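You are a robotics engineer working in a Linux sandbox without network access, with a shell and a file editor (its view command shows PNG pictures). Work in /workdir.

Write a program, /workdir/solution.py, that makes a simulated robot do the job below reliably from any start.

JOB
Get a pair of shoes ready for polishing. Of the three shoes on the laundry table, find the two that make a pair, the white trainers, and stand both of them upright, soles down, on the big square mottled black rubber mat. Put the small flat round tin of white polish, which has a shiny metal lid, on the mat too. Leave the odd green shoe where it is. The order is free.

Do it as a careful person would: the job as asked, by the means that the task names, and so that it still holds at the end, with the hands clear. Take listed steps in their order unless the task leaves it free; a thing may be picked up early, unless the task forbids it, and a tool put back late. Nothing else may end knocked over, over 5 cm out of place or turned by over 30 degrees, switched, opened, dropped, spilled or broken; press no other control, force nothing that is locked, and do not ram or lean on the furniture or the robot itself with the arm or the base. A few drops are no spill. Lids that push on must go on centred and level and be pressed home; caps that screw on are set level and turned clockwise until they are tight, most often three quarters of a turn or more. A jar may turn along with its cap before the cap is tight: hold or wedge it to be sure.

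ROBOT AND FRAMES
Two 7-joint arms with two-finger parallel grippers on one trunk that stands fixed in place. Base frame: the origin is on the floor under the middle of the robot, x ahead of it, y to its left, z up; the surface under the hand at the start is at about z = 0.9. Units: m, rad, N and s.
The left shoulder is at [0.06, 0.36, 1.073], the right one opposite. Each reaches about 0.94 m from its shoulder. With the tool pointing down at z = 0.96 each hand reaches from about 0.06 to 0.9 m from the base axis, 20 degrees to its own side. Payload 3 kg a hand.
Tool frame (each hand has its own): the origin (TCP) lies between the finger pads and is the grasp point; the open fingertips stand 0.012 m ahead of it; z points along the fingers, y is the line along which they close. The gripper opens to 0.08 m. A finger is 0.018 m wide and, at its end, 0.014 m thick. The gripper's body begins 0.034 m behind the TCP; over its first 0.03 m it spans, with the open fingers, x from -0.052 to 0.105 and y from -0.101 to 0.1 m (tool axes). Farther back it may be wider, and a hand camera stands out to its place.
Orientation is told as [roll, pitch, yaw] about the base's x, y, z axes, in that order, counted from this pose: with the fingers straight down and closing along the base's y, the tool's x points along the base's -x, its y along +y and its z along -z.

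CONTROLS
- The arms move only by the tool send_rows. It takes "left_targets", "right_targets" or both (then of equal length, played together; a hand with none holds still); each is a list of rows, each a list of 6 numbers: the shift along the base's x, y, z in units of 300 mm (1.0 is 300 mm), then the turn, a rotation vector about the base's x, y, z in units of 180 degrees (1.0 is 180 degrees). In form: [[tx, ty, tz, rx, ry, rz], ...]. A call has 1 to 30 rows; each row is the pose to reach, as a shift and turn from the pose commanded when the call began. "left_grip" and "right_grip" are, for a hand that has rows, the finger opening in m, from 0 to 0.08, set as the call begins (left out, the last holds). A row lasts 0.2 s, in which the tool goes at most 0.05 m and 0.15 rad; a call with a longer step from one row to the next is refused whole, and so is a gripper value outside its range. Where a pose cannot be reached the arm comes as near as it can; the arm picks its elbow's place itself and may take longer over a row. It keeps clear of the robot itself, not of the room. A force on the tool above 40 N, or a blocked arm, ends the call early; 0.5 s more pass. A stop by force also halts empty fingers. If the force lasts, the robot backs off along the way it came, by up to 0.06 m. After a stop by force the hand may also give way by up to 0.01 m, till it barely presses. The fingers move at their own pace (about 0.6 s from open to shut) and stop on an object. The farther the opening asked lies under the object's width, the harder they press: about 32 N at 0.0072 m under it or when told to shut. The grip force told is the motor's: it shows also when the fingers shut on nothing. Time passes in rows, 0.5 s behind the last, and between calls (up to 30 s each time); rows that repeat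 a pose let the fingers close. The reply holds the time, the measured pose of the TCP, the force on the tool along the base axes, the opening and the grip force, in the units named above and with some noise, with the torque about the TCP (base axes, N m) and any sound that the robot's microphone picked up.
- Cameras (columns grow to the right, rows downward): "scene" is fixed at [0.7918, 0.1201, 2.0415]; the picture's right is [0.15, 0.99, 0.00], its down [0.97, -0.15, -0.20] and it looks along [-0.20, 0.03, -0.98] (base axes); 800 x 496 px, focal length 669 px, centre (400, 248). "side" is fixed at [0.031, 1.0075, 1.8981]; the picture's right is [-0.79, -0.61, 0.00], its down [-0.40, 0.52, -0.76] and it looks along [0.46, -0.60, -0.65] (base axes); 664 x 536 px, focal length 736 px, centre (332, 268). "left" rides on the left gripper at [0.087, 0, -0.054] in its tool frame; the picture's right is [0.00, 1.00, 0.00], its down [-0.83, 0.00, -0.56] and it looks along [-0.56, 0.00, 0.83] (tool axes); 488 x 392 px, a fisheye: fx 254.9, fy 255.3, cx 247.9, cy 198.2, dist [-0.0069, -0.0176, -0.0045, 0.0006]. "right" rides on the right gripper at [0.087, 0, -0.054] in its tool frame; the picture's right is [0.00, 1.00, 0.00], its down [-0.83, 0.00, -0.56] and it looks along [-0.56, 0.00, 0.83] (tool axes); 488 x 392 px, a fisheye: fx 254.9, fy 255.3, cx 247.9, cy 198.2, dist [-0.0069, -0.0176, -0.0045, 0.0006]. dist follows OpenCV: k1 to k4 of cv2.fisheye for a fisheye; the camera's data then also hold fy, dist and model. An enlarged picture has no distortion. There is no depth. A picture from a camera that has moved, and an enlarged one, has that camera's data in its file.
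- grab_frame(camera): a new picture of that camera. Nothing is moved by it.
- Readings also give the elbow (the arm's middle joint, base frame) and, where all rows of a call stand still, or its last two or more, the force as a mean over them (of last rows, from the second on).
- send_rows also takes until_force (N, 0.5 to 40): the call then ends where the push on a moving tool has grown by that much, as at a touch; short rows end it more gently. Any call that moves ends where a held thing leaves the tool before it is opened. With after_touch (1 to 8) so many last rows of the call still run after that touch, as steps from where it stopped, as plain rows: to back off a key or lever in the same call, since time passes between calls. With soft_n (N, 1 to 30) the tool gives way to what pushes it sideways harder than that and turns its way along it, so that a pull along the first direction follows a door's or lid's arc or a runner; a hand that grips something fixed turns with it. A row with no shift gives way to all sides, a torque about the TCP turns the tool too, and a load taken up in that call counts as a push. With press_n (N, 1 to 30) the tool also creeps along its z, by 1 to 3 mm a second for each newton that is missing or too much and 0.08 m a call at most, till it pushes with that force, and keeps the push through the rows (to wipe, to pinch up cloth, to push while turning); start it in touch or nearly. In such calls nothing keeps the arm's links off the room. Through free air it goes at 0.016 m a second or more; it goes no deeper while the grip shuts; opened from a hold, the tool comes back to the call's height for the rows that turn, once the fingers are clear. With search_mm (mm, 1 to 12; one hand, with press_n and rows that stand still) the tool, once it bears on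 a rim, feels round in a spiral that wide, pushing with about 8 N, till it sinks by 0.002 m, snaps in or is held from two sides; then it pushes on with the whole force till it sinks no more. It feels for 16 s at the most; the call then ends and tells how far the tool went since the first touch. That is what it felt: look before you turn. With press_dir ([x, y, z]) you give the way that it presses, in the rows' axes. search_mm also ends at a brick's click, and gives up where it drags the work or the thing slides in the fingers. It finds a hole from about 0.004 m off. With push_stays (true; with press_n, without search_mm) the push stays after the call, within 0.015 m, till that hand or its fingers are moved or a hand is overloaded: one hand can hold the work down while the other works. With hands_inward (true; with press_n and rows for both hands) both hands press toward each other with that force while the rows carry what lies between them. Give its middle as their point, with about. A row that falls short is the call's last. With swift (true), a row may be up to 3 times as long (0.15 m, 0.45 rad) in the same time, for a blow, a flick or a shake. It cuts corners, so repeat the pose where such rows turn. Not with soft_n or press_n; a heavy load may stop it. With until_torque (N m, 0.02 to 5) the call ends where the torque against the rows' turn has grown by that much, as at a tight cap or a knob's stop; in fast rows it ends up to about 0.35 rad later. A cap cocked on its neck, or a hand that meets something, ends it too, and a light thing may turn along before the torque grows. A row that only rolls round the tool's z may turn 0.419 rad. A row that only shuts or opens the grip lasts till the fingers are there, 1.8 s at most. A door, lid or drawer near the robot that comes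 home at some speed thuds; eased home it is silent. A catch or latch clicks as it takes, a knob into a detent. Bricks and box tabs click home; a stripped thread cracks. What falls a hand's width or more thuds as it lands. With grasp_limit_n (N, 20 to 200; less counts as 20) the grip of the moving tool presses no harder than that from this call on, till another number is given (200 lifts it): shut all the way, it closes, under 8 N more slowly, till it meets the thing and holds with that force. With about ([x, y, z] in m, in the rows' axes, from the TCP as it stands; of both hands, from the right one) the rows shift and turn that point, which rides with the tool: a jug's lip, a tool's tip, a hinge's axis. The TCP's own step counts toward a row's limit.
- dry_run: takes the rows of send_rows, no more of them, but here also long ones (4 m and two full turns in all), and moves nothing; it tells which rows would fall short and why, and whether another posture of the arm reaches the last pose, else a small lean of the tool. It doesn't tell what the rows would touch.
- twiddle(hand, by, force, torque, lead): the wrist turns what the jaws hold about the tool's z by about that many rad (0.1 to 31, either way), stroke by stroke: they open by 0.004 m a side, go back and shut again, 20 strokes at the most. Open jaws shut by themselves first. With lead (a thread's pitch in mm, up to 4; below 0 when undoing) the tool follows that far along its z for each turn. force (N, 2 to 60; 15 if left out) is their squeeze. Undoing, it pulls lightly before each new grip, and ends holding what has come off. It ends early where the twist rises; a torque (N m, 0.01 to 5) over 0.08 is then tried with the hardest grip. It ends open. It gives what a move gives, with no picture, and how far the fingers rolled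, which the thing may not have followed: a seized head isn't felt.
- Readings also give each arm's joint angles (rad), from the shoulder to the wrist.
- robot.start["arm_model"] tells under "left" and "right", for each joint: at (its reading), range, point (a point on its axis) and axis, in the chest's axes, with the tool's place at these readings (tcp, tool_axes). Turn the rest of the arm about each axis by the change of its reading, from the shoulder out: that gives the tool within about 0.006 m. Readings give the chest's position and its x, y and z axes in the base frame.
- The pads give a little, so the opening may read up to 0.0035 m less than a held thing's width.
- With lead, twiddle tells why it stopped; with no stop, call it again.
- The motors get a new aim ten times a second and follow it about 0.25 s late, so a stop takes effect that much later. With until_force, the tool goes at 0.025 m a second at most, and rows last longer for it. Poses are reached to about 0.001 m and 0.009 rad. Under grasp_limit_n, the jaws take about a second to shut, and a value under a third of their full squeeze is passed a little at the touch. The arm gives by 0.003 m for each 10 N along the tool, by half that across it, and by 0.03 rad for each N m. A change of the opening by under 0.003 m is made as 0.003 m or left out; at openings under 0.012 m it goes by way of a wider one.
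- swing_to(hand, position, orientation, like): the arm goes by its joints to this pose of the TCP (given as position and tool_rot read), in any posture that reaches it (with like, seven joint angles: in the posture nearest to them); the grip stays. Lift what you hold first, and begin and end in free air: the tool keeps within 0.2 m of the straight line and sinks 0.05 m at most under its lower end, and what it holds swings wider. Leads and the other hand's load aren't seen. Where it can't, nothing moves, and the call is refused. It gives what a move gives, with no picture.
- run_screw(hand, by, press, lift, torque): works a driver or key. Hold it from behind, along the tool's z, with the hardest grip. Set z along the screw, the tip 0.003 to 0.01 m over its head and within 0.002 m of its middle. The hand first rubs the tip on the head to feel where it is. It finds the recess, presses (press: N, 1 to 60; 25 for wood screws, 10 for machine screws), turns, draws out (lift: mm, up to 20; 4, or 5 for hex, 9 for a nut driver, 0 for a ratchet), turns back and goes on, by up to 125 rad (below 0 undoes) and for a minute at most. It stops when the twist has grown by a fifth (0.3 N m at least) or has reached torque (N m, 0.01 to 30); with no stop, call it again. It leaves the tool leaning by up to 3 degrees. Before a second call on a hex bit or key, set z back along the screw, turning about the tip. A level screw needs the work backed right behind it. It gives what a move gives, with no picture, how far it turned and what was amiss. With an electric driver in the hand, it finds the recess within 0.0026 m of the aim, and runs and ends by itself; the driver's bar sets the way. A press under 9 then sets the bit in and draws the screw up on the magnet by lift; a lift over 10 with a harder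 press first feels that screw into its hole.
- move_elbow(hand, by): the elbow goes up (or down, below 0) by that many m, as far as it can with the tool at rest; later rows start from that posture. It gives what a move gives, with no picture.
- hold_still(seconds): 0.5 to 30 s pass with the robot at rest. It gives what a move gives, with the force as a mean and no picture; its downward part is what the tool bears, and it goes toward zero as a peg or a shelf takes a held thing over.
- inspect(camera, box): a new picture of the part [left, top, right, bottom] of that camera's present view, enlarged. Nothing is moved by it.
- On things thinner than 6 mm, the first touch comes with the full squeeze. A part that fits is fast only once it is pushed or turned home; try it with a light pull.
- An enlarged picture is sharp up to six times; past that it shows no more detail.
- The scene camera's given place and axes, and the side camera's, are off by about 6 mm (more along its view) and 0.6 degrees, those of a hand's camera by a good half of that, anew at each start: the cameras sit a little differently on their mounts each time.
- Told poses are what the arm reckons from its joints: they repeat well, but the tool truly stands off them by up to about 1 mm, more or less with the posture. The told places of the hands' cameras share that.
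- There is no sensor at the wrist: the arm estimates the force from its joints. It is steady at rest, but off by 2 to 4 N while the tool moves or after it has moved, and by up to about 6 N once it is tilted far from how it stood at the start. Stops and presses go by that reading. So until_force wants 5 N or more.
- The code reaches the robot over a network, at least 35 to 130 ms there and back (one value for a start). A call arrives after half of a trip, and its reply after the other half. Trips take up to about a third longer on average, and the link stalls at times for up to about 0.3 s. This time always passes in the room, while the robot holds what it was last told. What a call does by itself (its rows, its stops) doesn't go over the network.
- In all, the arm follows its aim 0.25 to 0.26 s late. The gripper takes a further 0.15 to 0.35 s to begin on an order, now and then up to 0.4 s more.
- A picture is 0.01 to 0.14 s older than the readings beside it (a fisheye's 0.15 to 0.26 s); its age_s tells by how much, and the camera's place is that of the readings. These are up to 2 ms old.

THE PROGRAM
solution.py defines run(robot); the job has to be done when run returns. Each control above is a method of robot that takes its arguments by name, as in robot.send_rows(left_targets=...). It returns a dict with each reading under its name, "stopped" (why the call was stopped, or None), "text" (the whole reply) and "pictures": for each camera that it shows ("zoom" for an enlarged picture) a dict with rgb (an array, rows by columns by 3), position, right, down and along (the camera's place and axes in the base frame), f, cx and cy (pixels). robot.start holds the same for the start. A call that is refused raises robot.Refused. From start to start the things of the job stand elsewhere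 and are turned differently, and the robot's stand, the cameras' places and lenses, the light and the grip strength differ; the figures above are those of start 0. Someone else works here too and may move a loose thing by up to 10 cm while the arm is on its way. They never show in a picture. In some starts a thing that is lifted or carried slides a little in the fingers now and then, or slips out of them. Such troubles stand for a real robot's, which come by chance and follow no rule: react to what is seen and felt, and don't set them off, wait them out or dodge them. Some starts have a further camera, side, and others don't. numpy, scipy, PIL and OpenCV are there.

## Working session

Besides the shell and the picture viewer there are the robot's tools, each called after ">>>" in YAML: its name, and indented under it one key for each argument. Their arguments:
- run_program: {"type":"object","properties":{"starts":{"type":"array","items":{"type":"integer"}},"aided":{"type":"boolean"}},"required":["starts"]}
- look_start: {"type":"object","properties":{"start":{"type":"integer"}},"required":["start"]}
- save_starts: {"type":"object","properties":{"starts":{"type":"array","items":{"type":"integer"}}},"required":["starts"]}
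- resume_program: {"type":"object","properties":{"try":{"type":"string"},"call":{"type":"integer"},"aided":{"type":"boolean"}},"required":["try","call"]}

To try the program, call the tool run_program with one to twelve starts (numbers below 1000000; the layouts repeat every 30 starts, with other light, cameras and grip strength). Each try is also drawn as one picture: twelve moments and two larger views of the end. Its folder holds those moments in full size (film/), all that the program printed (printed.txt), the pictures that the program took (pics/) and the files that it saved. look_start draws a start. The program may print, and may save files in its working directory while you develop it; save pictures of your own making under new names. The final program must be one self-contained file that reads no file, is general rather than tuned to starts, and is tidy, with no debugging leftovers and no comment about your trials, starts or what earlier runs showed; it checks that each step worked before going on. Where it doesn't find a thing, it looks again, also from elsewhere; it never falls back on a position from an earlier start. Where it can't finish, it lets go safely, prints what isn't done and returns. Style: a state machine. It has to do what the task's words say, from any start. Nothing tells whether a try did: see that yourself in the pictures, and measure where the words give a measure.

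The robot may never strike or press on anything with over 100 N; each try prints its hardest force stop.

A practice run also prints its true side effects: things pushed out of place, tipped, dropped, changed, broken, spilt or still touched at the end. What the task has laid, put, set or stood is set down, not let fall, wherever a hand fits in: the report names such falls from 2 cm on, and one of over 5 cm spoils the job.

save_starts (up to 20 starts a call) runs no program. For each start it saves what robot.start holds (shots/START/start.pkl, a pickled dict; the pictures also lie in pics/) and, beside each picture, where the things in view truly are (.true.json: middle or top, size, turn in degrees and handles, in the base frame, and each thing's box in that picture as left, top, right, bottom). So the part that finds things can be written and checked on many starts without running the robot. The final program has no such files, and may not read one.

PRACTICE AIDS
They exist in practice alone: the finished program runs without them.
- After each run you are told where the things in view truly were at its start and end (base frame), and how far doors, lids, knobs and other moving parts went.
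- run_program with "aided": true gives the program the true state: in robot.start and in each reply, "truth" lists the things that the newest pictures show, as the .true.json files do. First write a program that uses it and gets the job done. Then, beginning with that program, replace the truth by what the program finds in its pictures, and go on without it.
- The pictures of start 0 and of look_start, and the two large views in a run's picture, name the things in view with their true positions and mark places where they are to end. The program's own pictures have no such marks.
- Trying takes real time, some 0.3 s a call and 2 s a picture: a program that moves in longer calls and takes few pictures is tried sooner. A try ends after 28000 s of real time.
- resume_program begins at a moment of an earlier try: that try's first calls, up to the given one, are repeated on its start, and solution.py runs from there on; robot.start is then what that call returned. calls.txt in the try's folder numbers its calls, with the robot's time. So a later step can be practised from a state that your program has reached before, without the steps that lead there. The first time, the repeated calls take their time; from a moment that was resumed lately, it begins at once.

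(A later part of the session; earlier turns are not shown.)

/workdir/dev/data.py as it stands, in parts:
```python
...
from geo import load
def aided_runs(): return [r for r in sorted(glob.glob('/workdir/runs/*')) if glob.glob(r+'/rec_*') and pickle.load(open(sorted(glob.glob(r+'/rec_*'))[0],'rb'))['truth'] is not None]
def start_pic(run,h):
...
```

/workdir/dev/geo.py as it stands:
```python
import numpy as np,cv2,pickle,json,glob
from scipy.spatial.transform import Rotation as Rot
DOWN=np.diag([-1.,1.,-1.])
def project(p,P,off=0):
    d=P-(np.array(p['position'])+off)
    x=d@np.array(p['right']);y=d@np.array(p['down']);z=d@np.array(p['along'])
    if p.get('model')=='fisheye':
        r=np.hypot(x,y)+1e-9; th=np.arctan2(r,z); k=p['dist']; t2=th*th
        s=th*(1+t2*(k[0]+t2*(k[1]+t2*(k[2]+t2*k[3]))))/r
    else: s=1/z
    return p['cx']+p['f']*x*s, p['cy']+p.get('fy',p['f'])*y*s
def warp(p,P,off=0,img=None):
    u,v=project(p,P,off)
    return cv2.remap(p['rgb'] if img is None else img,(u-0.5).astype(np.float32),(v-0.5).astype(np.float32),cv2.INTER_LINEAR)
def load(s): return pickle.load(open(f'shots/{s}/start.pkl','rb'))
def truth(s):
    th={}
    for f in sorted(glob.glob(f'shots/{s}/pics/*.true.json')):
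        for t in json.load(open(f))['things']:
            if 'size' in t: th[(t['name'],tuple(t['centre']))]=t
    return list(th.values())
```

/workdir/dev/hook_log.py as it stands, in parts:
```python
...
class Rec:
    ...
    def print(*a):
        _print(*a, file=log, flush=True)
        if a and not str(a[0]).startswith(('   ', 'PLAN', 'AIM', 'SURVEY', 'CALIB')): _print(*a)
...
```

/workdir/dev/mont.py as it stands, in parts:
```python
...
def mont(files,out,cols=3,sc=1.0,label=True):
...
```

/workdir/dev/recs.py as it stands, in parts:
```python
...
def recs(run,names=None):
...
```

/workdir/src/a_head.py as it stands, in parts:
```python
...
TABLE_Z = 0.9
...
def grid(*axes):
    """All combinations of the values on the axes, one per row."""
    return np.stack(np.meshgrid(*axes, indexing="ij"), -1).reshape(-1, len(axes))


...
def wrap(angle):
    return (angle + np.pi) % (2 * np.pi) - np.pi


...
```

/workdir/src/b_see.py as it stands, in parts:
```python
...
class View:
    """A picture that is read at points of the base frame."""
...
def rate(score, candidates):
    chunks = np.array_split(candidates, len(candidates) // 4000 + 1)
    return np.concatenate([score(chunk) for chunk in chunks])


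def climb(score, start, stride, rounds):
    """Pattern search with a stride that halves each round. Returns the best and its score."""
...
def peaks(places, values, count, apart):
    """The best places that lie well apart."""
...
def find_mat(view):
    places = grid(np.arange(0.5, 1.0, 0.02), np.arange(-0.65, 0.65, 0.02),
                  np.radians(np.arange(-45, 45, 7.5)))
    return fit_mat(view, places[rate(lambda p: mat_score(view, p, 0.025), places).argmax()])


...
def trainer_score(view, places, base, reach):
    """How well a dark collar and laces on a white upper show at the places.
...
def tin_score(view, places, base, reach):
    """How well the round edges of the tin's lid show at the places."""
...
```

View /workdir/dev/m.png

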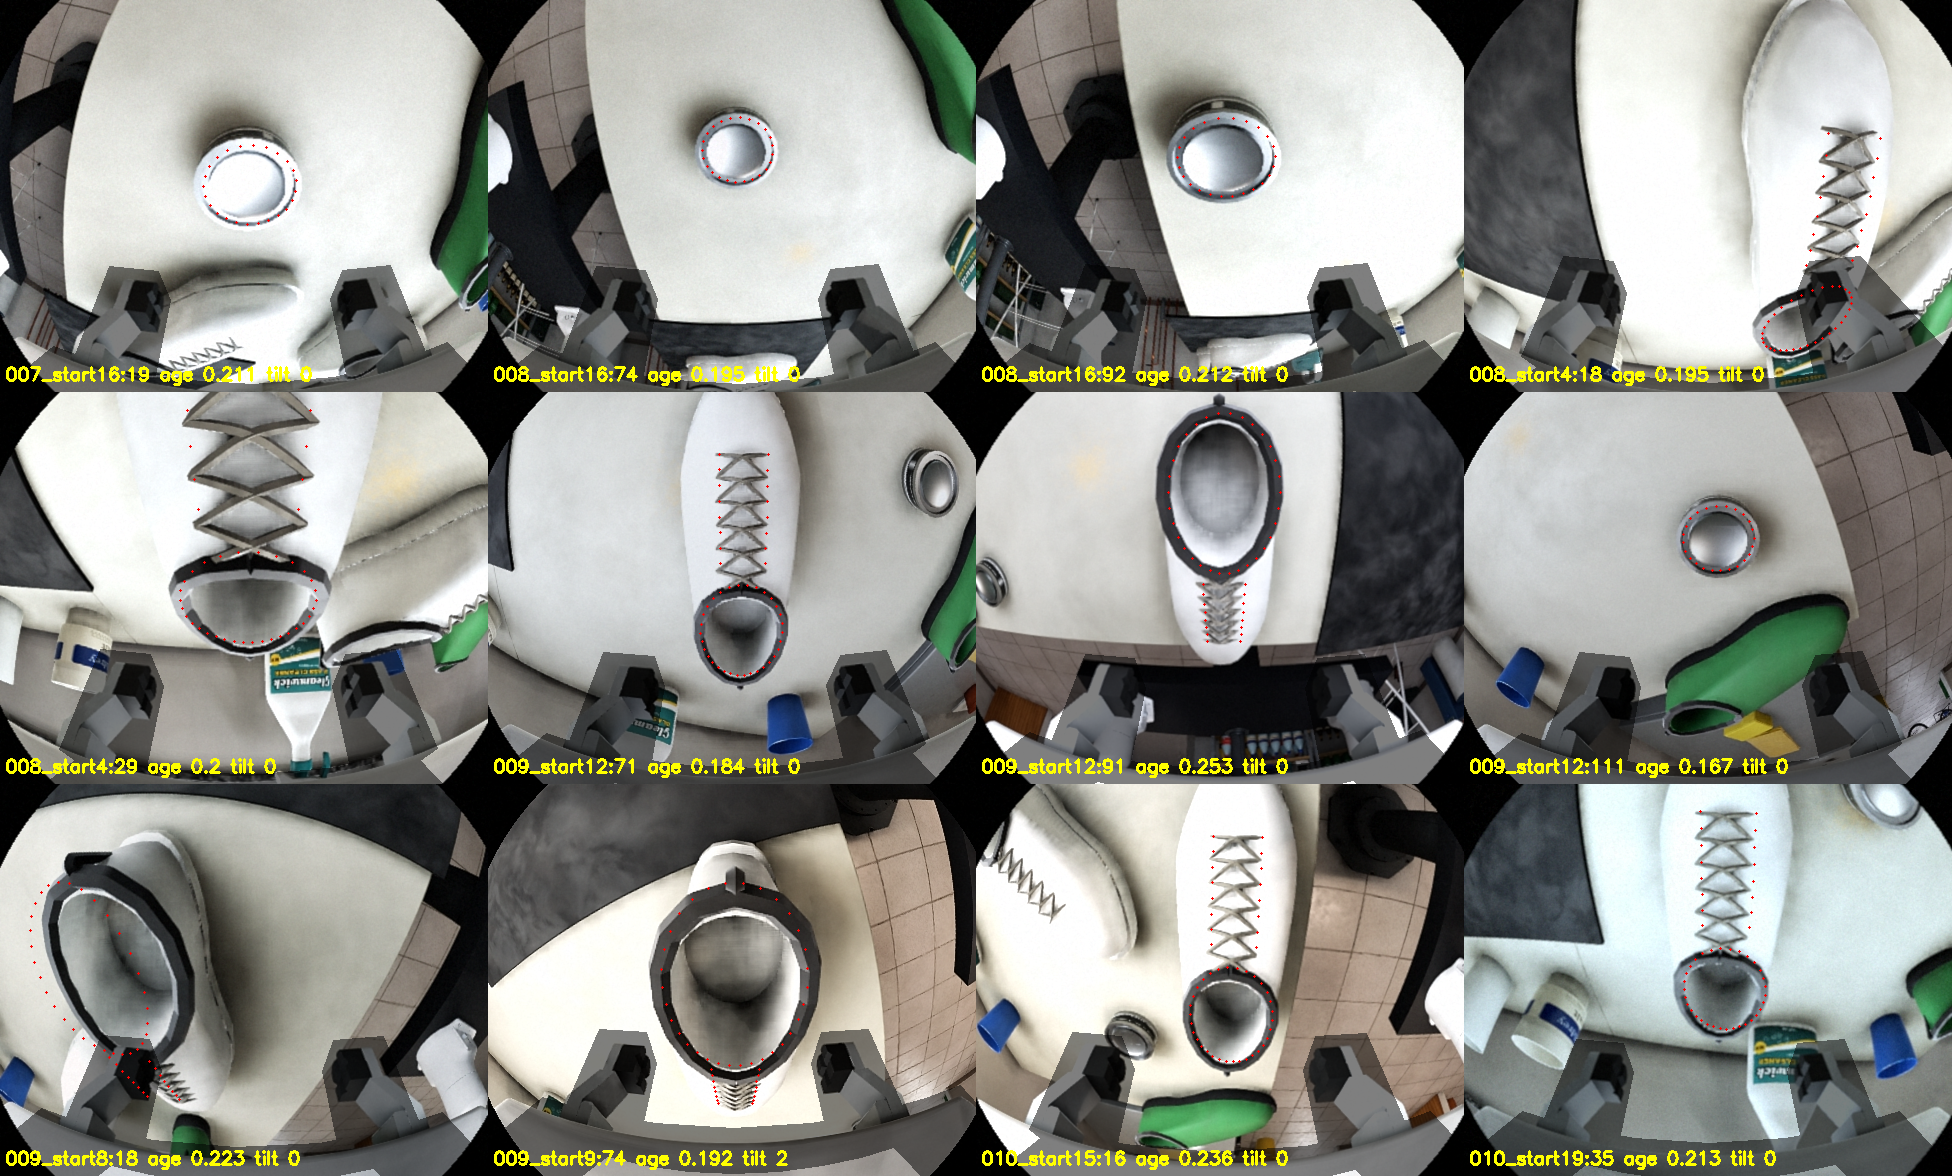

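```bash
cd /workdir && export OMP_NUM_THREADS=1 && cat > dev/t16.py <<'E'
from data import *
import time
runs=aided_runs()[int(sys.argv[1])::2]
for run in runs:
    S=list(recs(run,['scene']))[2:]
    bias=None
    for d in S:
        T=d['T']; mat=[p for n,p,_,_ in T if n=='mat'][0]
        v=View(d['pic']); m,ms=find_mat(v)
        if bias is None: bias=(mat-m)[:2]
        v=View(d['pic'],[*bias,0]); me=(m[:2]+bias-mat[:2])*1e3
        def who(p):
            n,q,_,_=min(T,key=lambda t:np.hypot(*(p[:2]-t[1][:2]))); e=p[:2]-q[:2]
            return f"{n[:2]}({e[0]*1e3:.0f},{e[1]*1e3:.0f},{np.degrees(wrap(p[2]-q[2]))*(n!='tin'):.0f})" if np.hypot(*e)<0.03 else f'-({p[0]:.2f},{p[1]:.2f})'
        P=grid(np.arange(.42,1.1,.008),np.arange(-.65,.8,.008),np.radians(np.arange(0,360,10)))
        f=lambda p:trainer_score(v,p,TABLE_Z+.004,0.005)
        R=sorted([climb(f,p,[.003,.003,.04],3) for p in peaks(P,rate(f,P),5,0.06)],key=lambda r:-r[1])
        P=grid(np.arange(.42,1.1,.003),np.arange(-.65,.8,.003),[0.])
        f=lambda p:tin_score(v,p,TABLE_Z+.004,0.002)
        Q=sorted([climb(f,p,[.001,.001,0],3) for p in peaks(P,rate(f,P),5,0.05)],key=lambda r:-r[1])
        print(run[18:],d['n'],'f%d'%d['pic']['f'],'mat',me.round(),'%.1f %.2f'%(np.degrees(wrap(4*(m[2]-mat[2]))/4),ms),'|',*[f'{who(p)}:{x:.2f}' for p,x in R[:3]],'|',*[f'{who(p)}:{x:.2f}' for p,x in Q[:3]],flush=True)
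E
(timeout 560 python3 -W ignore dev/t16.py 0 > /tmp/a0.txt & timeout 560 python3 -W ignore dev/t16.py 1 > /tmp/a1.txt; wait); cat /tmp/a0.txt /tmp/a1.txt | cut -c1-190
```

```text
start0 12 f669 mat [0. 0.] 0.3 0.72 | tr(4,-4,-1):2.14 tr(3,-5,0):2.04 -(0.78,0.48):1.56 | ti(2,-3,0):0.82 -(0.76,0.41):0.63 -(0.57,0.16):0.56
start0 32 f669 mat [ 0. -1.] 0.5 0.72 | tr(4,-6,1):2.04 tr(1,-2,1):1.96 -(0.78,0.48):1.54 | ti(2,-3,0):0.82 -(0.76,0.41):0.62 -(0.56,-0.53):0.53
start0 50 f669 mat [0. 0.] 0.4 0.73 | tr(3,-2,1):2.04 tr(1,-2,1):1.96 -(0.68,0.42):1.53 | ti(2,-3,0):0.82 -(0.70,0.34):0.56 -(0.76,0.59):0.54
start0 68 f669 mat [ 0. -1.] 0.5 0.72 | tr(4,-5,0):2.04 tr(1,-2,1):1.96 -(0.68,0.39):1.55 | ti(2,-3,0):0.82 -(0.70,0.31):0.57 -(0.72,-0.54):0.53
start0 88 f669 mat [1. 0.] 0.2 0.73 | tr(1,-2,1):1.96 tr(0,-2,1):1.89 -(0.62,-0.23):1.53 | ti(2,-3,0):0.81 -(0.71,-0.18):0.57 -(0.76,0.59):0.52
start0 109 f669 mat [1. 0.] 0.2 0.73 | tr(1,-2,1):1.96 tr(2,-2,1):1.89 -(0.62,-0.23):1.52 | ti(-2,-5,0):0.75 -(0.71,-0.18):0.55 -(0.72,-0.53):0.53
start1 13 f645 mat [0. 0.] 0.2 0.68 | tr(0,-1,0):2.20 tr(-1,-2,-0):2.18 -(0.72,0.08):1.65 | ti(4,4,-0):0.78 -(0.73,0.14):0.65 -(0.60,0.10):0.64
start1 33 f645 mat [0. 0.] 0.2 0.68 | tr(-1,-2,-0):2.18 -(0.72,0.08):1.67 -(0.94,0.46):1.61 | ti(2,0,-0):0.83 -(0.73,0.14):0.67 -(1.06,0.43):0.59
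start1 50 f645 mat [0. 0.] 0.2 0.68 | tr(-2,-2,0):2.18 -(0.70,0.09):1.68 -(0.94,0.46):1.65 | ti(2,0,-0):0.83 -(1.06,0.43):0.59 -(0.64,-0.37):0.58
start1 70 f645 mat [-1.  2.] 0.2 0.70 | tr(-8,1,-0):1.69 -(0.94,0.46):1.62 tr(-9,-1,-2):1.58 | ti(2,0,-0):0.83 -(0.56,-0.20):0.60 -(0.64,-0.37):0.58
start1 89 f645 mat [-1.  1.] 0.2 0.68 | tr(-8,1,0):1.69 -(0.94,0.46):1.63 tr(-9,-1,-2):1.58 | ti(-1,5,-0):0.82 -(0.56,-0.20):0.60 -(1.06,0.43):0.58
start1 109 f645 mat [-0.  1.] 0.3 0.70 | tr(-8,1,-0):1.68 -(0.94,0.46):1.63 tr(-9,-1,-2):1.58 | ti(-3,3,-0):0.86 -(0.56,-0.20):0.62 -(1.06,0.43):0.61
start2 12 f495 mat [0. 0.] 0.3 0.82 | tr(3,-2,-1):1.97 tr(1,-1,1):1.94 -(0.70,0.20):1.53 | -(1.01,0.39):0.81 -(0.57,0.10):0.65 -(0.76,0.20):0.64
start2 23 f495 mat [0. 0.] 0.2 0.82 | tr(1,-1,1):2.13 tr(1,-1,1):1.93 -(0.66,0.08):1.65 | -(1.01,0.39):0.87 -(0.76,0.20):0.66 -(0.65,0.17):0.60
start2 43 f495 mat [0. 0.] 0.4 0.83 | tr(1,-1,1):2.15 -(0.66,0.08):1.67 tr(-12,-7,0):1.31 | -(1.01,0.39):0.83 -(0.65,0.17):0.59 ti(5,-6,-0):0.58
start2 63 f495 mat [-0. -3.] 0.1 0.73 | tr(1,-1,1):2.14 tr(2,-3,-1):1.88 -(0.66,0.09):1.66 | -(1.01,0.40):0.80 -(0.65,0.17):0.60 ti(5,-6,-0):0.58
start2 82 f495 mat [ 1. -3.] 0.1 0.66 | tr(2,-3,-1):1.89 tr(1,-2,-1):1.63 -(0.56,-0.03):1.37 | -(1.01,0.39):0.82 ti(5,-6,-0):0.60 -(0.58,-0.11):0.57
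start2 102 f495 mat [ 0. -3.] 0.1 0.75 | tr(2,-3,-1):1.90 ma(2,1,-2):1.68 -(0.66,-0.29):1.46 | -(1.01,0.39):0.82 ti(5,-6,-0):0.59 -(0.59,-0.26):0.53
start2 122 f495 mat [ 0. -3.] 0.2 0.75 | tr(3,-3,-0):1.90 ma(2,1,-2):1.68 -(0.77,-0.28):1.45 | -(1.01,0.40):0.83 ti(1,-4,-0):0.79 -(0.64,-0.40):0.53
start4 13 f575 mat [0. 0.] 0.0 0.63 | tr(2,-3,0):2.31 tr(2,-1,0):2.17 -(0.87,0.20):1.77 | -(1.01,0.40):0.75 -(0.68,0.06):0.66 ti(2,-7,0):0.65
start4 24 f575 mat [0. 0.] 0.0 0.64 | tr(2,-3,0):2.31 tr(1,-1,-0):2.14 -(0.87,0.20):1.77 | -(1.01,0.40):0.76 -(0.73,0.14):0.69 ti(2,-7,0):0.65
start4 44 f575 mat [0. 0.] 0.0 0.63 | tr(2,-3,0):2.31 -(0.87,0.20):1.77 tr(-2,-3,2):1.67 | -(1.01,0.40):0.75 ti(4,-8,0):0.66 -(0.74,-0.39):0.65
start4 64 f575 mat [1. 1.] -0.1 0.66 | tr(-4,-2,1):1.74 tr(-1,-2,3):1.66 -(0.95,0.50):1.44 | -(1.01,0.40):0.78 ti(2,-7,0):0.65 -(0.74,-0.39):0.64
start4 84 f575 mat [0. 1.] -0.1 0.66 | tr(-4,-2,1):1.74 tr(-1,-2,3):1.66 -(0.95,0.50):1.44 | ti(1,-1,0):0.82 -(1.01,0.40):0.75 -(0.74,-0.39):0.69
start10 12 f651 mat [0. 0.] -0.3 0.69 | tr(4,-4,-1):2.21 tr(-1,-4,-1):2.12 -(0.86,0.24):1.70 | ti(6,-1,-0):0.79 -(1.01,0.37):0.64 -(0.53,0.50):0.63
start10 32 f651 mat [0. 0.] -0.3 0.69 | tr(-1,-4,-1):2.12 tr(-6,-0,-1):1.93 -(0.86,0.24):1.70 | ti(4,-6,-0):0.80 -(1.01,0.37):0.63 -(0.54,0.50):0.60
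start10 52 f651 mat [0. 0.] -0.3 0.69 | tr(0,-3,-1):2.12 tr(-6,-0,-1):1.93 -(0.80,-0.00):1.62 | ti(5,-5,-0):0.79 -(0.72,-0.00):0.69 -(0.53,0.50):0.64
start10 72 f651 mat [0. 1.] -0.3 0.69 | tr(-4,-0,-1):1.94 tr(-6,-0,-1):1.93 -(0.58,0.37):1.43 | ti(5,-5,-0):0.81 -(0.75,-0.28):0.64 -(0.53,0.50):0.62
start10 92 f651 mat [0. 1.] -0.3 0.69 | ma(-3,3,179):1.94 tr(-6,-0,-1):1.93 -(0.58,0.37):1.42 | ti(4,1,-0):0.85 -(1.01,0.37):0.62 -(0.75,-0.28):0.62
start12 13 f441 mat [0. 0.] -0.1 0.81 | tr(2,-1,1):1.97 tr(3,2,-1):1.83 -(0.92,0.44):1.51 | -(1.01,0.43):0.76 -(0.88,0.41):0.58 -(0.58,0.25):0.58
start12 33 f441 mat [ 0. -2.] -0.2 0.69 | tr(2,-1,1):1.97 tr(-1,-5,0):1.75 -(0.92,0.44):1.50 | -(1.01,0.43):0.82 -(0.75,-0.43):0.57 -(0.88,0.41):0.56
start12 50 f441 mat [ 0. -1.] -0.1 0.69 | tr(2,-0,-1):1.98 tr(-1,-5,0):1.76 -(0.92,0.43):1.53 | -(1.01,0.42):0.81 -(0.75,-0.43):0.58 -(0.88,0.40):0.56
start12 68 f441 mat [-0. -1.] -0.1 0.68 | tr(2,1,0):1.94 tr(-1,-5,0):1.76 -(0.87,0.29):1.53 | -(1.01,0.42):0.80 -(0.78,0.25):0.58 -(0.75,-0.43):0.57
start12 88 f441 mat [ 0. -2.] -0.2 0.68 | tr(3,2,1):2.05 tr(-1,-5,0):1.76 -(0.78,0.06):1.62 | -(1.01,0.42):0.83 -(0.68,0.04):0.60 -(0.75,-0.43):0.59
start12 108 f441 mat [ 0. -2.] -0.1 0.69 | tr(-1,-5,0):1.78 ma(-1,1,-179):1.66 -(0.62,-0.31):1.41 | -(1.01,0.42):0.78 -(0.72,0.57):0.61 -(0.75,-0.43):0.57
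start12 126 f441 mat [ 0. -1.] -0.1 0.69 | tr(-1,-5,0):1.76 ma(-1,1,-179):1.65 -(0.85,-0.39):1.39 | -(1.01,0.42):0.80 -(0.73,0.57):0.60 -(0.75,-0.43):0.58
start12 145 f441 mat [ 0. -2.] -0.1 0.68 | tr(-1,-5,0):1.77 ma(-1,1,-179):1.67 -(0.62,-0.31):1.38 | -(1.01,0.42):0.81 -(0.75,-0.43):0.58 ti(3,-3,0):0.58
start12 160 f441 mat [ 0. -1.] -0.1 0.67 | tr(-1,-5,0):1.77 ma(-1,1,-179):1.65 -(0.85,-0.39):1.40 | -(1.01,0.43):0.74 -(0.75,-0.43):0.59 ti(3,-3,0):0.56
start12 180 f441 mat [ 0. -2.] -0.0 0.69 | tr(-0,-5,1):1.77 ma(-1,1,-179):1.66 -(0.62,-0.31):1.39 | -(1.01,0.42):0.76 ti(2,-4,0):0.74 -(0.75,-0.43):0.60
start6 14 f579 mat [0. 0.] -0.2 0.69 | tr(-3,-4,1):2.16 tr(1,-2,-1):1.96 -(0.66,0.09):1.66 | ti(2,-8,-0):0.79 -(0.72,0.08):0.69 -(0.96,0.26):0.68
start6 45 f579 mat [ 0. -1.] 0.1 0.70 | tr(-3,-4,1):2.16 tr(-0,-2,-1):1.98 -(0.66,0.08):1.62 | ti(2,-8,-0):0.79 -(0.72,0.08):0.68 -(0.96,0.26):0.68
start6 65 f579 mat [ 0. -2.] 0.1 0.71 | tr(-0,-3,-1):1.98 tr(-5,-3,-2):1.83 -(0.89,0.34):1.49 | ti(2,-8,-0):0.79 -(0.96,0.26):0.64 -(0.55,-0.36):0.54
start6 85 f579 mat [ 0. -2.] 0.1 0.72 | tr(-0,-3,-1):1.99 tr(-5,-2,-1):1.83 -(0.89,0.34):1.48 | ti(0,-4,-0):0.88 -(0.96,0.26):0.66 -(0.55,-0.36):0.55
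start8 13 f600 mat [0. 0.] 0.5 0.77 | tr(1,-2,0):2.18 tr(-0,-5,1):2.14 -(0.82,0.50):1.68 | ti(4,-7,-0):0.82 -(1.00,0.47):0.66 -(0.78,0.43):0.64
start8 24 f600 mat [-1.  0.] 0.4 0.77 | tr(-0,-2,1):2.20 tr(-0,-5,1):2.13 -(0.82,0.51):1.67 | ti(4,-7,-0):0.82 -(1.00,0.47):0.66 -(0.78,0.43):0.63
start8 44 f600 mat [-1.  0.] 0.4 0.77 | tr(2,-1,-0):2.25 tr(-0,-5,1):2.14 -(0.82,0.50):1.68 | ti(4,-10,-0):0.80 -(1.00,0.47):0.68 -(0.78,0.43):0.63
start8 64 f600 mat [-1. -1.] 0.3 0.76 | tr(-0,-5,1):2.15 tr(-2,-1,0):2.13 -(0.82,0.50):1.69 | ti(4,-7,-0):0.83 -(1.00,0.47):0.66 -(0.78,0.43):0.63
start8 84 f600 mat [-0. -1.] 0.3 0.78 | tr(-2,-1,0):2.14 tr(1,-1,-0):1.80 -(0.62,-0.22):1.30 | ti(4,-10,-0):0.82 -(1.00,0.47):0.68 -(0.58,-0.18):0.55
start8 104 f600 mat [ 0. -1.] 0.3 0.78 | tr(-2,-1,0):2.15 tr(1,-1,-0):1.79 -(0.62,-0.22):1.29 | ti(-3,2,-0):0.78 -(1.00,0.47):0.69 -(0.63,0.47):0.58
start13 12 f413 mat [0. 0.] 1.2 0.75 | tr(-6,-4,-0):2.21 tr(-4,1,1):2.20 -(0.92,0.12):1.69 | ti(-10,-7,0):0.74 -(1.01,0.46):0.73 -(0.83,0.15):0.71
start13 32 f413 mat [0. 0.] 1.2 0.77 | tr(-4,1,1):2.21 tr(4,-2,-1):1.88 -(0.92,0.12):1.69 | ti(-10,-7,0):0.74 -(1.01,0.46):0.72 -(0.83,0.15):0.71
start13 52 f413 mat [1. 0.] 1.2 0.79 | tr(4,-2,-1):1.87 tr(2,-3,0):1.79 -(0.81,0.40):1.32 | ti(-10,-7,0):0.75 -(1.01,0.46):0.72 -(0.55,-0.37):0.67
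start13 71 f413 mat [1. 0.] 1.2 0.79 | tr(4,-2,-1):1.87 tr(2,-3,0):1.79 -(0.81,0.40):1.32 | -(1.01,0.46):0.70 ti(-11,-6,0):0.68 -(0.55,-0.37):0.66
start13 91 f413 mat [1. 0.] 1.2 0.78 | tr(4,-2,-1):1.86 tr(2,-3,0):1.79 -(0.81,0.40):1.32 | ti(-1,-1,0):0.86 -(1.01,0.46):0.73 -(0.55,-0.37):0.66
start15 13 f681 mat [0. 0.] 0.5 0.79 | tr(1,-5,0):2.21 tr(2,-6,0):2.08 -(0.57,0.31):1.64 | ti(0,-3,-0):0.78 -(0.76,0.06):0.62 -(0.54,0.26):0.54
start15 33 f681 mat [ 0. -2.] 0.1 0.74 | tr(-1,-2,0):2.23 tr(-1,-2,1):2.15 -(0.83,-0.01):1.58 | ti(0,-3,-0):0.79 -(0.76,0.05):0.68 -(1.01,-0.16):0.49
start15 53 f681 mat [ 1. -2.] 0.1 0.74 | tr(1,-4,1):2.24 tr(-1,-2,1):2.17 -(0.64,0.49):1.58 | ti(-0,-3,-0):0.79 -(0.69,0.02):0.62 -(1.01,-0.16):0.50
start15 73 f681 mat [ 0. -2.] 0.1 0.74 | tr(-1,-2,1):2.18 ma(-1,1,-179):2.00 -(0.64,0.49):1.60 | ti(0,-3,-0):0.80 -(1.02,-0.16):0.56 -(0.73,-0.29):0.51
start15 93 f681 mat [ 0. -2.] 0.1 0.74 | tr(-1,-2,1):2.19 ma(-0,1,-178):1.99 -(0.64,0.49):1.60 | ti(-0,-5,-0):0.76 -(1.02,-0.16):0.55 -(0.67,0.58):0.51
start18 13 f521 mat [0. 0.] -0.5 0.79 | tr(4,1,-0):2.06 tr(3,-0,-0):1.94 -(0.84,0.19):1.62 | -(1.03,0.49):0.73 ti(2,7,0):0.63 -(0.85,0.59):0.63
start18 30 f521 mat [0. 0.] -0.5 0.79 | tr(4,1,-0):2.06 tr(2,1,-0):2.00 -(0.84,0.20):1.63 | -(1.03,0.49):0.73 ti(2,7,0):0.64 -(0.82,0.28):0.61
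start18 50 f521 mat [ 0. -1.] -0.5 0.81 | tr(4,1,-0):2.07 tr(-0,-6,-2):1.72 -(0.84,0.20):1.63 | -(1.03,0.49):0.78 ti(2,6,0):0.64 -(0.85,0.59):0.60
start18 68 f521 mat [0. 1.] -0.4 0.81 | tr(4,1,-1):2.18 tr(-0,-6,-2):1.71 -(0.88,0.13):1.69 | -(1.03,0.49):0.73 ti(2,7,0):0.64 -(0.85,0.59):0.63
start18 88 f521 mat [0. 1.] -0.5 0.83 | tr(-0,-6,-2):1.73 tr(1,-3,-1):1.68 -(0.72,-0.12):1.35 | -(1.03,0.49):0.74 ti(2,7,0):0.63 -(0.85,0.59):0.58
start18 108 f521 mat [ 0. -1.] -0.5 0.83 | tr(-0,-6,-2):1.72 tr(1,-3,-1):1.67 -(0.72,-0.12):1.35 | ti(1,-2,0):0.81 -(1.03,0.49):0.75 -(0.85,0.59):0.61
start16 14 f681 mat [0. 0.] -0.4 0.83 | tr(-1,-1,2):2.18 tr(1,-5,-1):1.88 -(0.85,0.34):1.63 | ti(0,-2,-0):0.77 -(1.06,0.46):0.68 -(0.63,0.12):0.53
start16 30 f681 mat [0. 1.] -0.5 0.83 | tr(-1,-1,2):2.18 tr(1,-5,-0):1.87 -(0.85,0.34):1.63 | ti(2,-4,-0):0.77 -(1.06,0.46):0.67 -(0.64,0.14):0.52
start16 14 f681 mat [0. 0.] -0.4 0.83 | tr(-1,-1,2):2.18 tr(1,-5,-1):1.88 -(0.85,0.34):1.63 | ti(0,-2,-0):0.77 -(1.06,0.46):0.68 -(0.63,0.12):0.53
start16 34 f681 mat [0. 1.] -0.3 0.85 | tr(-1,-1,2):2.18 tr(1,-4,-2):1.84 -(0.85,0.34):1.63 | ti(3,-2,-0):0.80 -(1.05,0.46):0.65 -(0.53,-0.30):0.55
start16 51 f681 mat [0. 0.] -0.2 0.86 | tr(0,-2,0):2.13 tr(1,-4,-2):1.83 -(0.66,0.21):1.74 | ti(3,-1,-0):0.78 -(0.72,0.19):0.74 -(1.06,0.46):0.66
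start16 71 f681 mat [0. 1.] -0.2 0.86 | tr(1,-4,-1):1.90 tr(1,-4,-2):1.82 -(0.80,0.49):1.41 | ti(3,-2,-0):0.78 -(1.06,0.46):0.75 -(0.57,-0.17):0.55
start16 87 f681 mat [0. 1.] -0.2 0.87 | tr(1,-4,-1):1.90 tr(1,-4,-2):1.83 -(0.80,0.48):1.44 | ti(1,-3,-0):0.90 -(1.05,0.45):0.68 -(0.57,-0.17):0.54
start16 107 f681 mat [1. 0.] -0.1 0.87 | tr(1,-4,-1):1.90 tr(1,-5,-1):1.84 -(0.80,0.48):1.45 | ti(3,-3,-0):0.86 -(1.06,0.46):0.63 -(0.57,-0.17):0.56
start3 12 f493 mat [0. 0.] 0.8 0.67 | tr(-0,-4,0):2.35 tr(0,-2,1):2.16 -(0.59,0.11):1.82 | ti(-2,-7,-0):0.82 -(0.58,0.19):0.69 -(1.03,0.47):0.67
start3 23 f493 mat [0. 0.] 0.8 0.67 | tr(-0,-4,-1):2.38 tr(0,-2,1):2.16 -(0.60,0.19):1.86 | ti(-2,-7,-0):0.82 -(1.03,0.47):0.69 -(0.59,0.27):0.61
start3 43 f493 mat [0. 0.] 0.8 0.66 | tr(-1,-4,0):2.30 tr(0,-2,1):2.16 -(0.57,0.06):1.72 | ti(-2,-7,-0):0.82 -(0.56,0.14):0.69 -(1.03,0.47):0.67
start3 63 f493 mat [-0.  0.] 0.9 0.66 | tr(0,-2,1):2.15 tr(-4,-0,1):1.67 -(0.70,0.25):1.65 | ti(-3,-7,-0):0.82 -(1.03,0.47):0.68 -(0.74,0.26):0.58
start3 83 f493 mat [0. 0.] 0.8 0.67 | tr(-4,-0,1):1.68 -(0.82,0.47):1.64 ma(-12,-1,177):1.56 | ti(-2,-7,-0):0.83 -(1.03,0.48):0.66 -(0.59,-0.21):0.65
start3 103 f493 mat [-0.  0.] 0.8 0.67 | tr(-4,-0,1):1.68 -(0.82,0.47):1.64 ma(-12,-1,177):1.56 | ti(-2,0,-0):0.87 -(1.03,0.47):0.67 -(0.59,-0.21):0.66
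start5 13 f394 mat [0. 0.] -0.4 0.77 | tr(4,-5,-1):1.94 tr(1,-5,2):1.87 -(0.56,-0.01):1.54 | -(1.02,0.38):0.87 -(0.57,0.06):0.64 ti(4,-15,-0):0.63
start5 33 f394 mat [0. 0.] -0.4 0.78 | tr(0,-5,2):1.88 tr(-19,3,-2):1.50 -(0.80,0.26):1.36 | -(1.02,0.38):0.86 -(0.60,-0.40):0.71 ti(2,-14,-0):0.65
start5 53 f394 mat [0. 0.] -0.4 0.79 | tr(-0,2,-1):1.67 tr(-15,3,2):1.50 -(0.80,0.27):1.38 | -(1.02,0.39):0.87 -(0.60,-0.26):0.67 -(0.60,-0.40):0.67
start5 73 f394 mat [0. 0.] -0.3 0.78 | tr(-0,2,-1):1.66 tr(-15,3,2):1.50 -(0.80,0.27):1.38 | -(1.02,0.38):0.87 ti(3,3,-0):0.83 -(0.60,-0.40):0.69
start11 13 f617 mat [0. 0.] -0.2 0.86 | tr(4,2,-0):2.22 tr(4,2,-1):2.12 -(0.73,0.12):1.62 | ti(4,2,0):0.80 -(1.05,0.45):0.73 -(0.90,0.58):0.62
start11 33 f617 mat [ 1. -2.] 0.1 0.73 | tr(4,2,-1):2.11 tr(5,-5,1):1.98 -(0.84,-0.30):1.46 | ti(4,2,0):0.80 -(1.05,0.45):0.75 -(0.90,0.58):0.62
start11 60 f617 mat [ 1. -2.] 0.2 0.76 | tr(5,-5,1):1.98 tr(2,-4,-2):1.82 -(0.84,-0.30):1.46 | ti(4,2,0):0.80 -(1.05,0.45):0.72 -(0.90,0.58):0.63
start11 80 f617 mat [ 1. -2.] 0.2 0.76 | tr(5,-5,1):1.98 tr(2,-4,-2):1.82 -(0.84,-0.30):1.46 | ti(4,-4,0):0.94 -(1.06,0.45):0.73 -(0.90,0.58):0.61
start3 12 f493 mat [0. 0.] 0.8 0.67 | tr(-0,-4,0):2.35 tr(0,-2,1):2.16 -(0.59,0.11):1.82 | ti(-2,-7,-0):0.82 -(0.58,0.19):0.69 -(1.03,0.47):0.68
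start3 32 f493 mat [0. 0.] 0.8 0.66 | tr(0,-2,1):2.15 tr(-3,0,-0):1.66 -(0.70,0.25):1.65 | ti(-2,-7,-0):0.82 -(1.03,0.48):0.67 -(0.64,-0.34):0.60
start3 52 f493 mat [0. 0.] 0.8 0.69 | tr(-3,-1,-0):1.66 -(0.82,0.47):1.65 tr(-14,-4,-0):1.61 | ti(-2,-7,-0):0.83 -(1.03,0.47):0.69 -(0.56,-0.23):0.63
start3 72 f493 mat [-0.  0.] 0.7 0.69 | tr(-3,-1,-0):1.66 -(0.82,0.47):1.64 tr(-14,-4,-0):1.61 | ti(-1,1,-0):0.80 -(1.03,0.47):0.67 -(0.56,-0.23):0.62
start7 13 f629 mat [0. 0.] 0.1 0.92 | tr(0,-0,-1):2.08 tr(-1,-0,-0):1.89 -(0.59,0.13):1.63 | -(1.03,0.51):0.78 ti(-1,-3,0):0.72 -(0.58,0.22):0.64
start7 33 f629 mat [-0.  1.] -0.0 0.93 | tr(0,-0,-1):2.10 -(0.59,0.13):1.64 tr(0,-1,-1):1.61 | -(1.03,0.51):0.77 ti(3,-5,0):0.71 -(0.90,0.50):0.63
start7 53 f629 mat [-0.  0.] -0.1 0.92 | tr(0,-0,-1):2.10 tr(-0,-1,0):1.80 -(0.59,0.13):1.64 | -(1.03,0.51):0.79 ti(-1,-3,0):0.73 -(0.58,0.22):0.65
start7 73 f629 mat [-0.  0.] -0.1 0.93 | tr(-0,-1,0):1.80 tr(-1,-0,-1):1.74 -(0.76,-0.16):1.35 | -(1.03,0.51):0.81 ti(-1,-3,0):0.74 -(0.90,0.50):0.61
start7 93 f629 mat [-0.  1.] -0.0 0.93 | tr(-0,-1,0):1.80 tr(-4,-3,-2):1.73 -(0.76,-0.16):1.35 | ti(-0,-3,0):0.89 -(1.03,0.51):0.80 -(0.90,0.50):0.63
start9 13 f555 mat [0. 0.] 0.3 0.55 | tr(3,-4,0):2.15 tr(-0,-3,1):2.01 -(0.60,0.13):1.76 | ti(4,-11,-0):0.80 -(0.78,0.25):0.65 -(1.00,0.52):0.61
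start9 33 f555 mat [2. 1.] 0.2 0.58 | tr(3,-4,0):2.16 -(0.60,0.13):1.75 tr(-1,3,-0):1.69 | ti(4,-11,-0):0.81 -(0.51,-0.26):0.61 -(0.58,0.21):0.60
start9 51 f555 mat [2. 1.] 0.2 0.58 | tr(3,-2,-0):2.10 tr(-1,3,-0):1.69 -(0.80,0.46):1.56 | ti(4,-12,-0):0.81 -(0.57,0.13):0.65 -(0.51,-0.26):0.61
start9 69 f555 mat [-0.  1.] 0.6 0.57 | tr(2,1,0):2.00 tr(-1,3,-0):1.70 -(0.80,0.46):1.55 | ti(4,-11,-0):0.81 -(1.00,0.52):0.61 -(0.51,-0.26):0.60
start9 89 f555 mat [2. 2.] 0.3 0.58 | tr(-1,3,1):1.70 tr(-0,3,1):1.57 -(0.80,0.46):1.56 | ti(4,-11,-0):0.81 -(0.51,-0.26):0.61 -(0.57,-0.15):0.60
start9 109 f555 mat [2. 2.] 0.3 0.58 | tr(-1,3,1):1.70 tr(-0,3,1):1.57 -(0.80,0.46):1.56 | ti(2,2,-0):0.94 -(0.55,-0.27):0.61 -(1.00,0.52):0.61
start14 13 f471 mat [0. 0.] 0.4 0.72 | tr(-4,-1,0):2.07 tr(-2,4,2):2.05 -(0.73,0.30):1.58 | -(0.98,0.42):0.80 ti(-7,5,0):0.70 -(0.53,0.12):0.58
start14 33 f471 mat [0. 0.] 0.4 0.64 | tr(-2,4,2):2.02 tr(-2,-5,-1):2.02 -(0.73,0.30):1.55 | -(0.98,0.42):0.79 ti(-7,5,0):0.70 -(0.60,-0.39):0.53
start14 53 f471 mat [0. 0.] 0.5 0.64 | tr(-2,-5,-1):2.05 tr(2,-3,2):2.00 -(0.75,-0.27):1.36 | -(0.98,0.42):0.79 ti(-7,4,0):0.71 -(0.83,0.42):0.54
start14 73 f471 mat [-0.  0.] 0.5 0.64 | tr(-2,-5,-1):2.04 tr(2,-3,1):2.01 -(0.75,-0.27):1.35 | -(0.98,0.42):0.81 ti(-1,-3,0):0.78 -(0.60,-0.39):0.54
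start17 12 f478 mat [0. 0.] -0.2 0.73 | tr(2,-6,-1):2.17 tr(4,-5,-1):2.08 -(0.69,0.19):1.64 | -(0.98,0.46):0.72 ti(4,-12,-0):0.72 -(0.54,0.14):0.65
start17 32 f478 mat [-0. -0.] -0.3 0.74 | tr(2,-6,-1):2.16 tr(-0,-1,1):1.89 -(0.69,0.19):1.62 | -(0.98,0.46):0.74 ti(4,-12,-0):0.71 -(0.72,-0.32):0.64
start17 52 f478 mat [ 0. -0.] -0.3 0.75 | tr(-0,-1,1):1.89 tr(2,-1,-0):1.72 -(0.89,0.52):1.48 | -(0.98,0.46):0.74 ti(4,-12,-0):0.71 -(0.72,-0.32):0.65
start17 72 f478 mat [ 0. -0.] -0.3 0.75 | tr(-0,-1,1):1.89 tr(2,-1,-0):1.72 -(0.89,0.52):1.48 | ti(3,0,-0):0.81 -(0.98,0.46):0.74 -(0.72,-0.32):0.66
start19 12 f645 mat [0. 0.] 0.0 0.73 | tr(5,-4,1):2.22 tr(1,-4,-0):2.17 -(0.95,0.19):1.62 | ti(2,-3,-0):0.75 -(1.00,0.49):0.64 -(0.86,0.19):0.60
start19 32 f645 mat [0. 1.] 0.0 0.73 | tr(2,-3,-1):2.17 tr(3,-1,-1):1.87 -(0.95,0.19):1.61 | ti(6,-0,-0):0.77 -(0.86,0.19):0.64 -(1.00,0.49):0.58
start19 52 f645 mat [ 1. -2.] 0.0 0.73 | tr(-0,-0,0):1.99 tr(3,-1,-1):1.87 -(0.58,-0.32):1.40 | ti(5,-0,-0):0.77 -(1.00,0.49):0.60 -(0.62,-0.30):0.56
start19 66 f645 mat [0. 1.] -0.1 0.73 | tr(-0,-1,0):1.99 tr(3,-1,-1):1.86 -(0.58,-0.32):1.40 | ti(6,-1,-0):0.75 -(1.00,0.49):0.64 -(0.73,-0.15):0.55
start19 86 f645 mat [ 1. -2.] 0.0 0.74 | tr(-0,-1,1):2.00 tr(3,-1,-1):1.87 -(0.58,-0.32):1.40 | ti(1,0,-0):0.88 -(1.00,0.49):0.63 -(0.86,0.51):0.53
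```

```bash
cd /workdir && export OMP_NUM_THREADS=1 && ls runs/*/pics/*zoom* | head; for f in $(ls runs/*/pics/*zoom*.png | head -6); do python3 -c "
import cv2,json,sys;print(cv2.imread('$f').shape, json.load(open('${f%.png}.json')))"; done; cat > dev/t17.py <<'E'
from data import *
ims=[]
for a in sys.argv[1:]:
    run,n=a.split(':')
    d=[d for d in recs('/workdir/runs/'+run,['scene']) if d['n']==int(n)][0]
    im=d['pic']['rgb'][:,:,::-1].copy(); cv2.putText(im,a,(5,25),0,0.7,(0,255,255),2); ims.append(im)
mont(ims,'dev/m.png',2)
E
python3 dev/t17.py 008_start5:53 009_start12:13 008_start2:43 009_start3:52 010_start13:12 008_start1:70
```

```text
runs/002_start0/pics/002_zoom.json
runs/002_start0/pics/002_zoom.png
runs/002_start0/pics/003_zoom.json
runs/002_start0/pics/003_zoom.png
runs/002_start0/pics/004_zoom.json
runs/002_start0/pics/004_zoom.png
runs/002_start0/pics/005_zoom.json
runs/002_start0/pics/005_zoom.png
runs/002_start0/pics/006_zoom.json
runs/002_start0/pics/006_zoom.png
(496, 800, 3) {'position': [0.7918, 0.1201, 2.0415], 'right': [0.1522, 0.9884, 0.0], 'down': [0.9686, -0.1491, -0.1989], 'along': [-0.1965, 0.0303, -0.98], 'f': 2677.0, 'cx': -160.0, 'cy': -100.0, 'age_s': 0.037}
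(536, 664, 3) {'position': [0.031, 1.0075, 1.8981], 'right': [-0.7925, -0.6099, 0.0], 'down': [-0.3979, 0.517, -0.7578], 'along': [0.4622, -0.6006, -0.6524], 'f': 3055.7, 'cx': 713.8, 'cy': 10.7, 'age_s': 0.025}
(536, 664, 3) {'position': [0.031, 1.0075, 1.8981], 'right': [-0.7925, -0.6099, 0.0], 'down': [-0.3979, 0.517, -0.7578], 'along': [0.4622, -0.6006, -0.6524], 'f': 2631.1, 'cx': 196.2, 'cy': 64.3, 'age_s': 0.038}
(536, 664, 3) {'position': [0.031, 1.0075, 1.8981], 'right': [-0.7925, -0.6099, 0.0], 'down': [-0.3979, 0.517, -0.7578], 'along': [0.4622, -0.6006, -0.6524], 'f': 6071.8, 'cx': 884.5, 'cy': -1006.0, 'age_s': 0.041}
(488, 488, 3) {'position': [0.4833, 0.3812, 1.2294], 'right': [-0.0015, 1.0, 0.0004], 'down': [0.8269, 0.001, 0.5624], 'along': [0.5624, 0.0012, -0.8269], 'f': 263.0, 'cx': 250.8, 'cy': 72.5, 'age_s': 0.206}
(488, 488, 3) {'position': [0.503, 0.4786, 1.1139], 'right': [-0.0013, 1.0, -0.001], 'down': [0.8272, 0.0015, 0.5619], 'along': [0.5619, -0.0, -0.8272], 'f': 835.7, 'cx': 236.1, 'cy': 273.6, 'age_s': 0.204}
```

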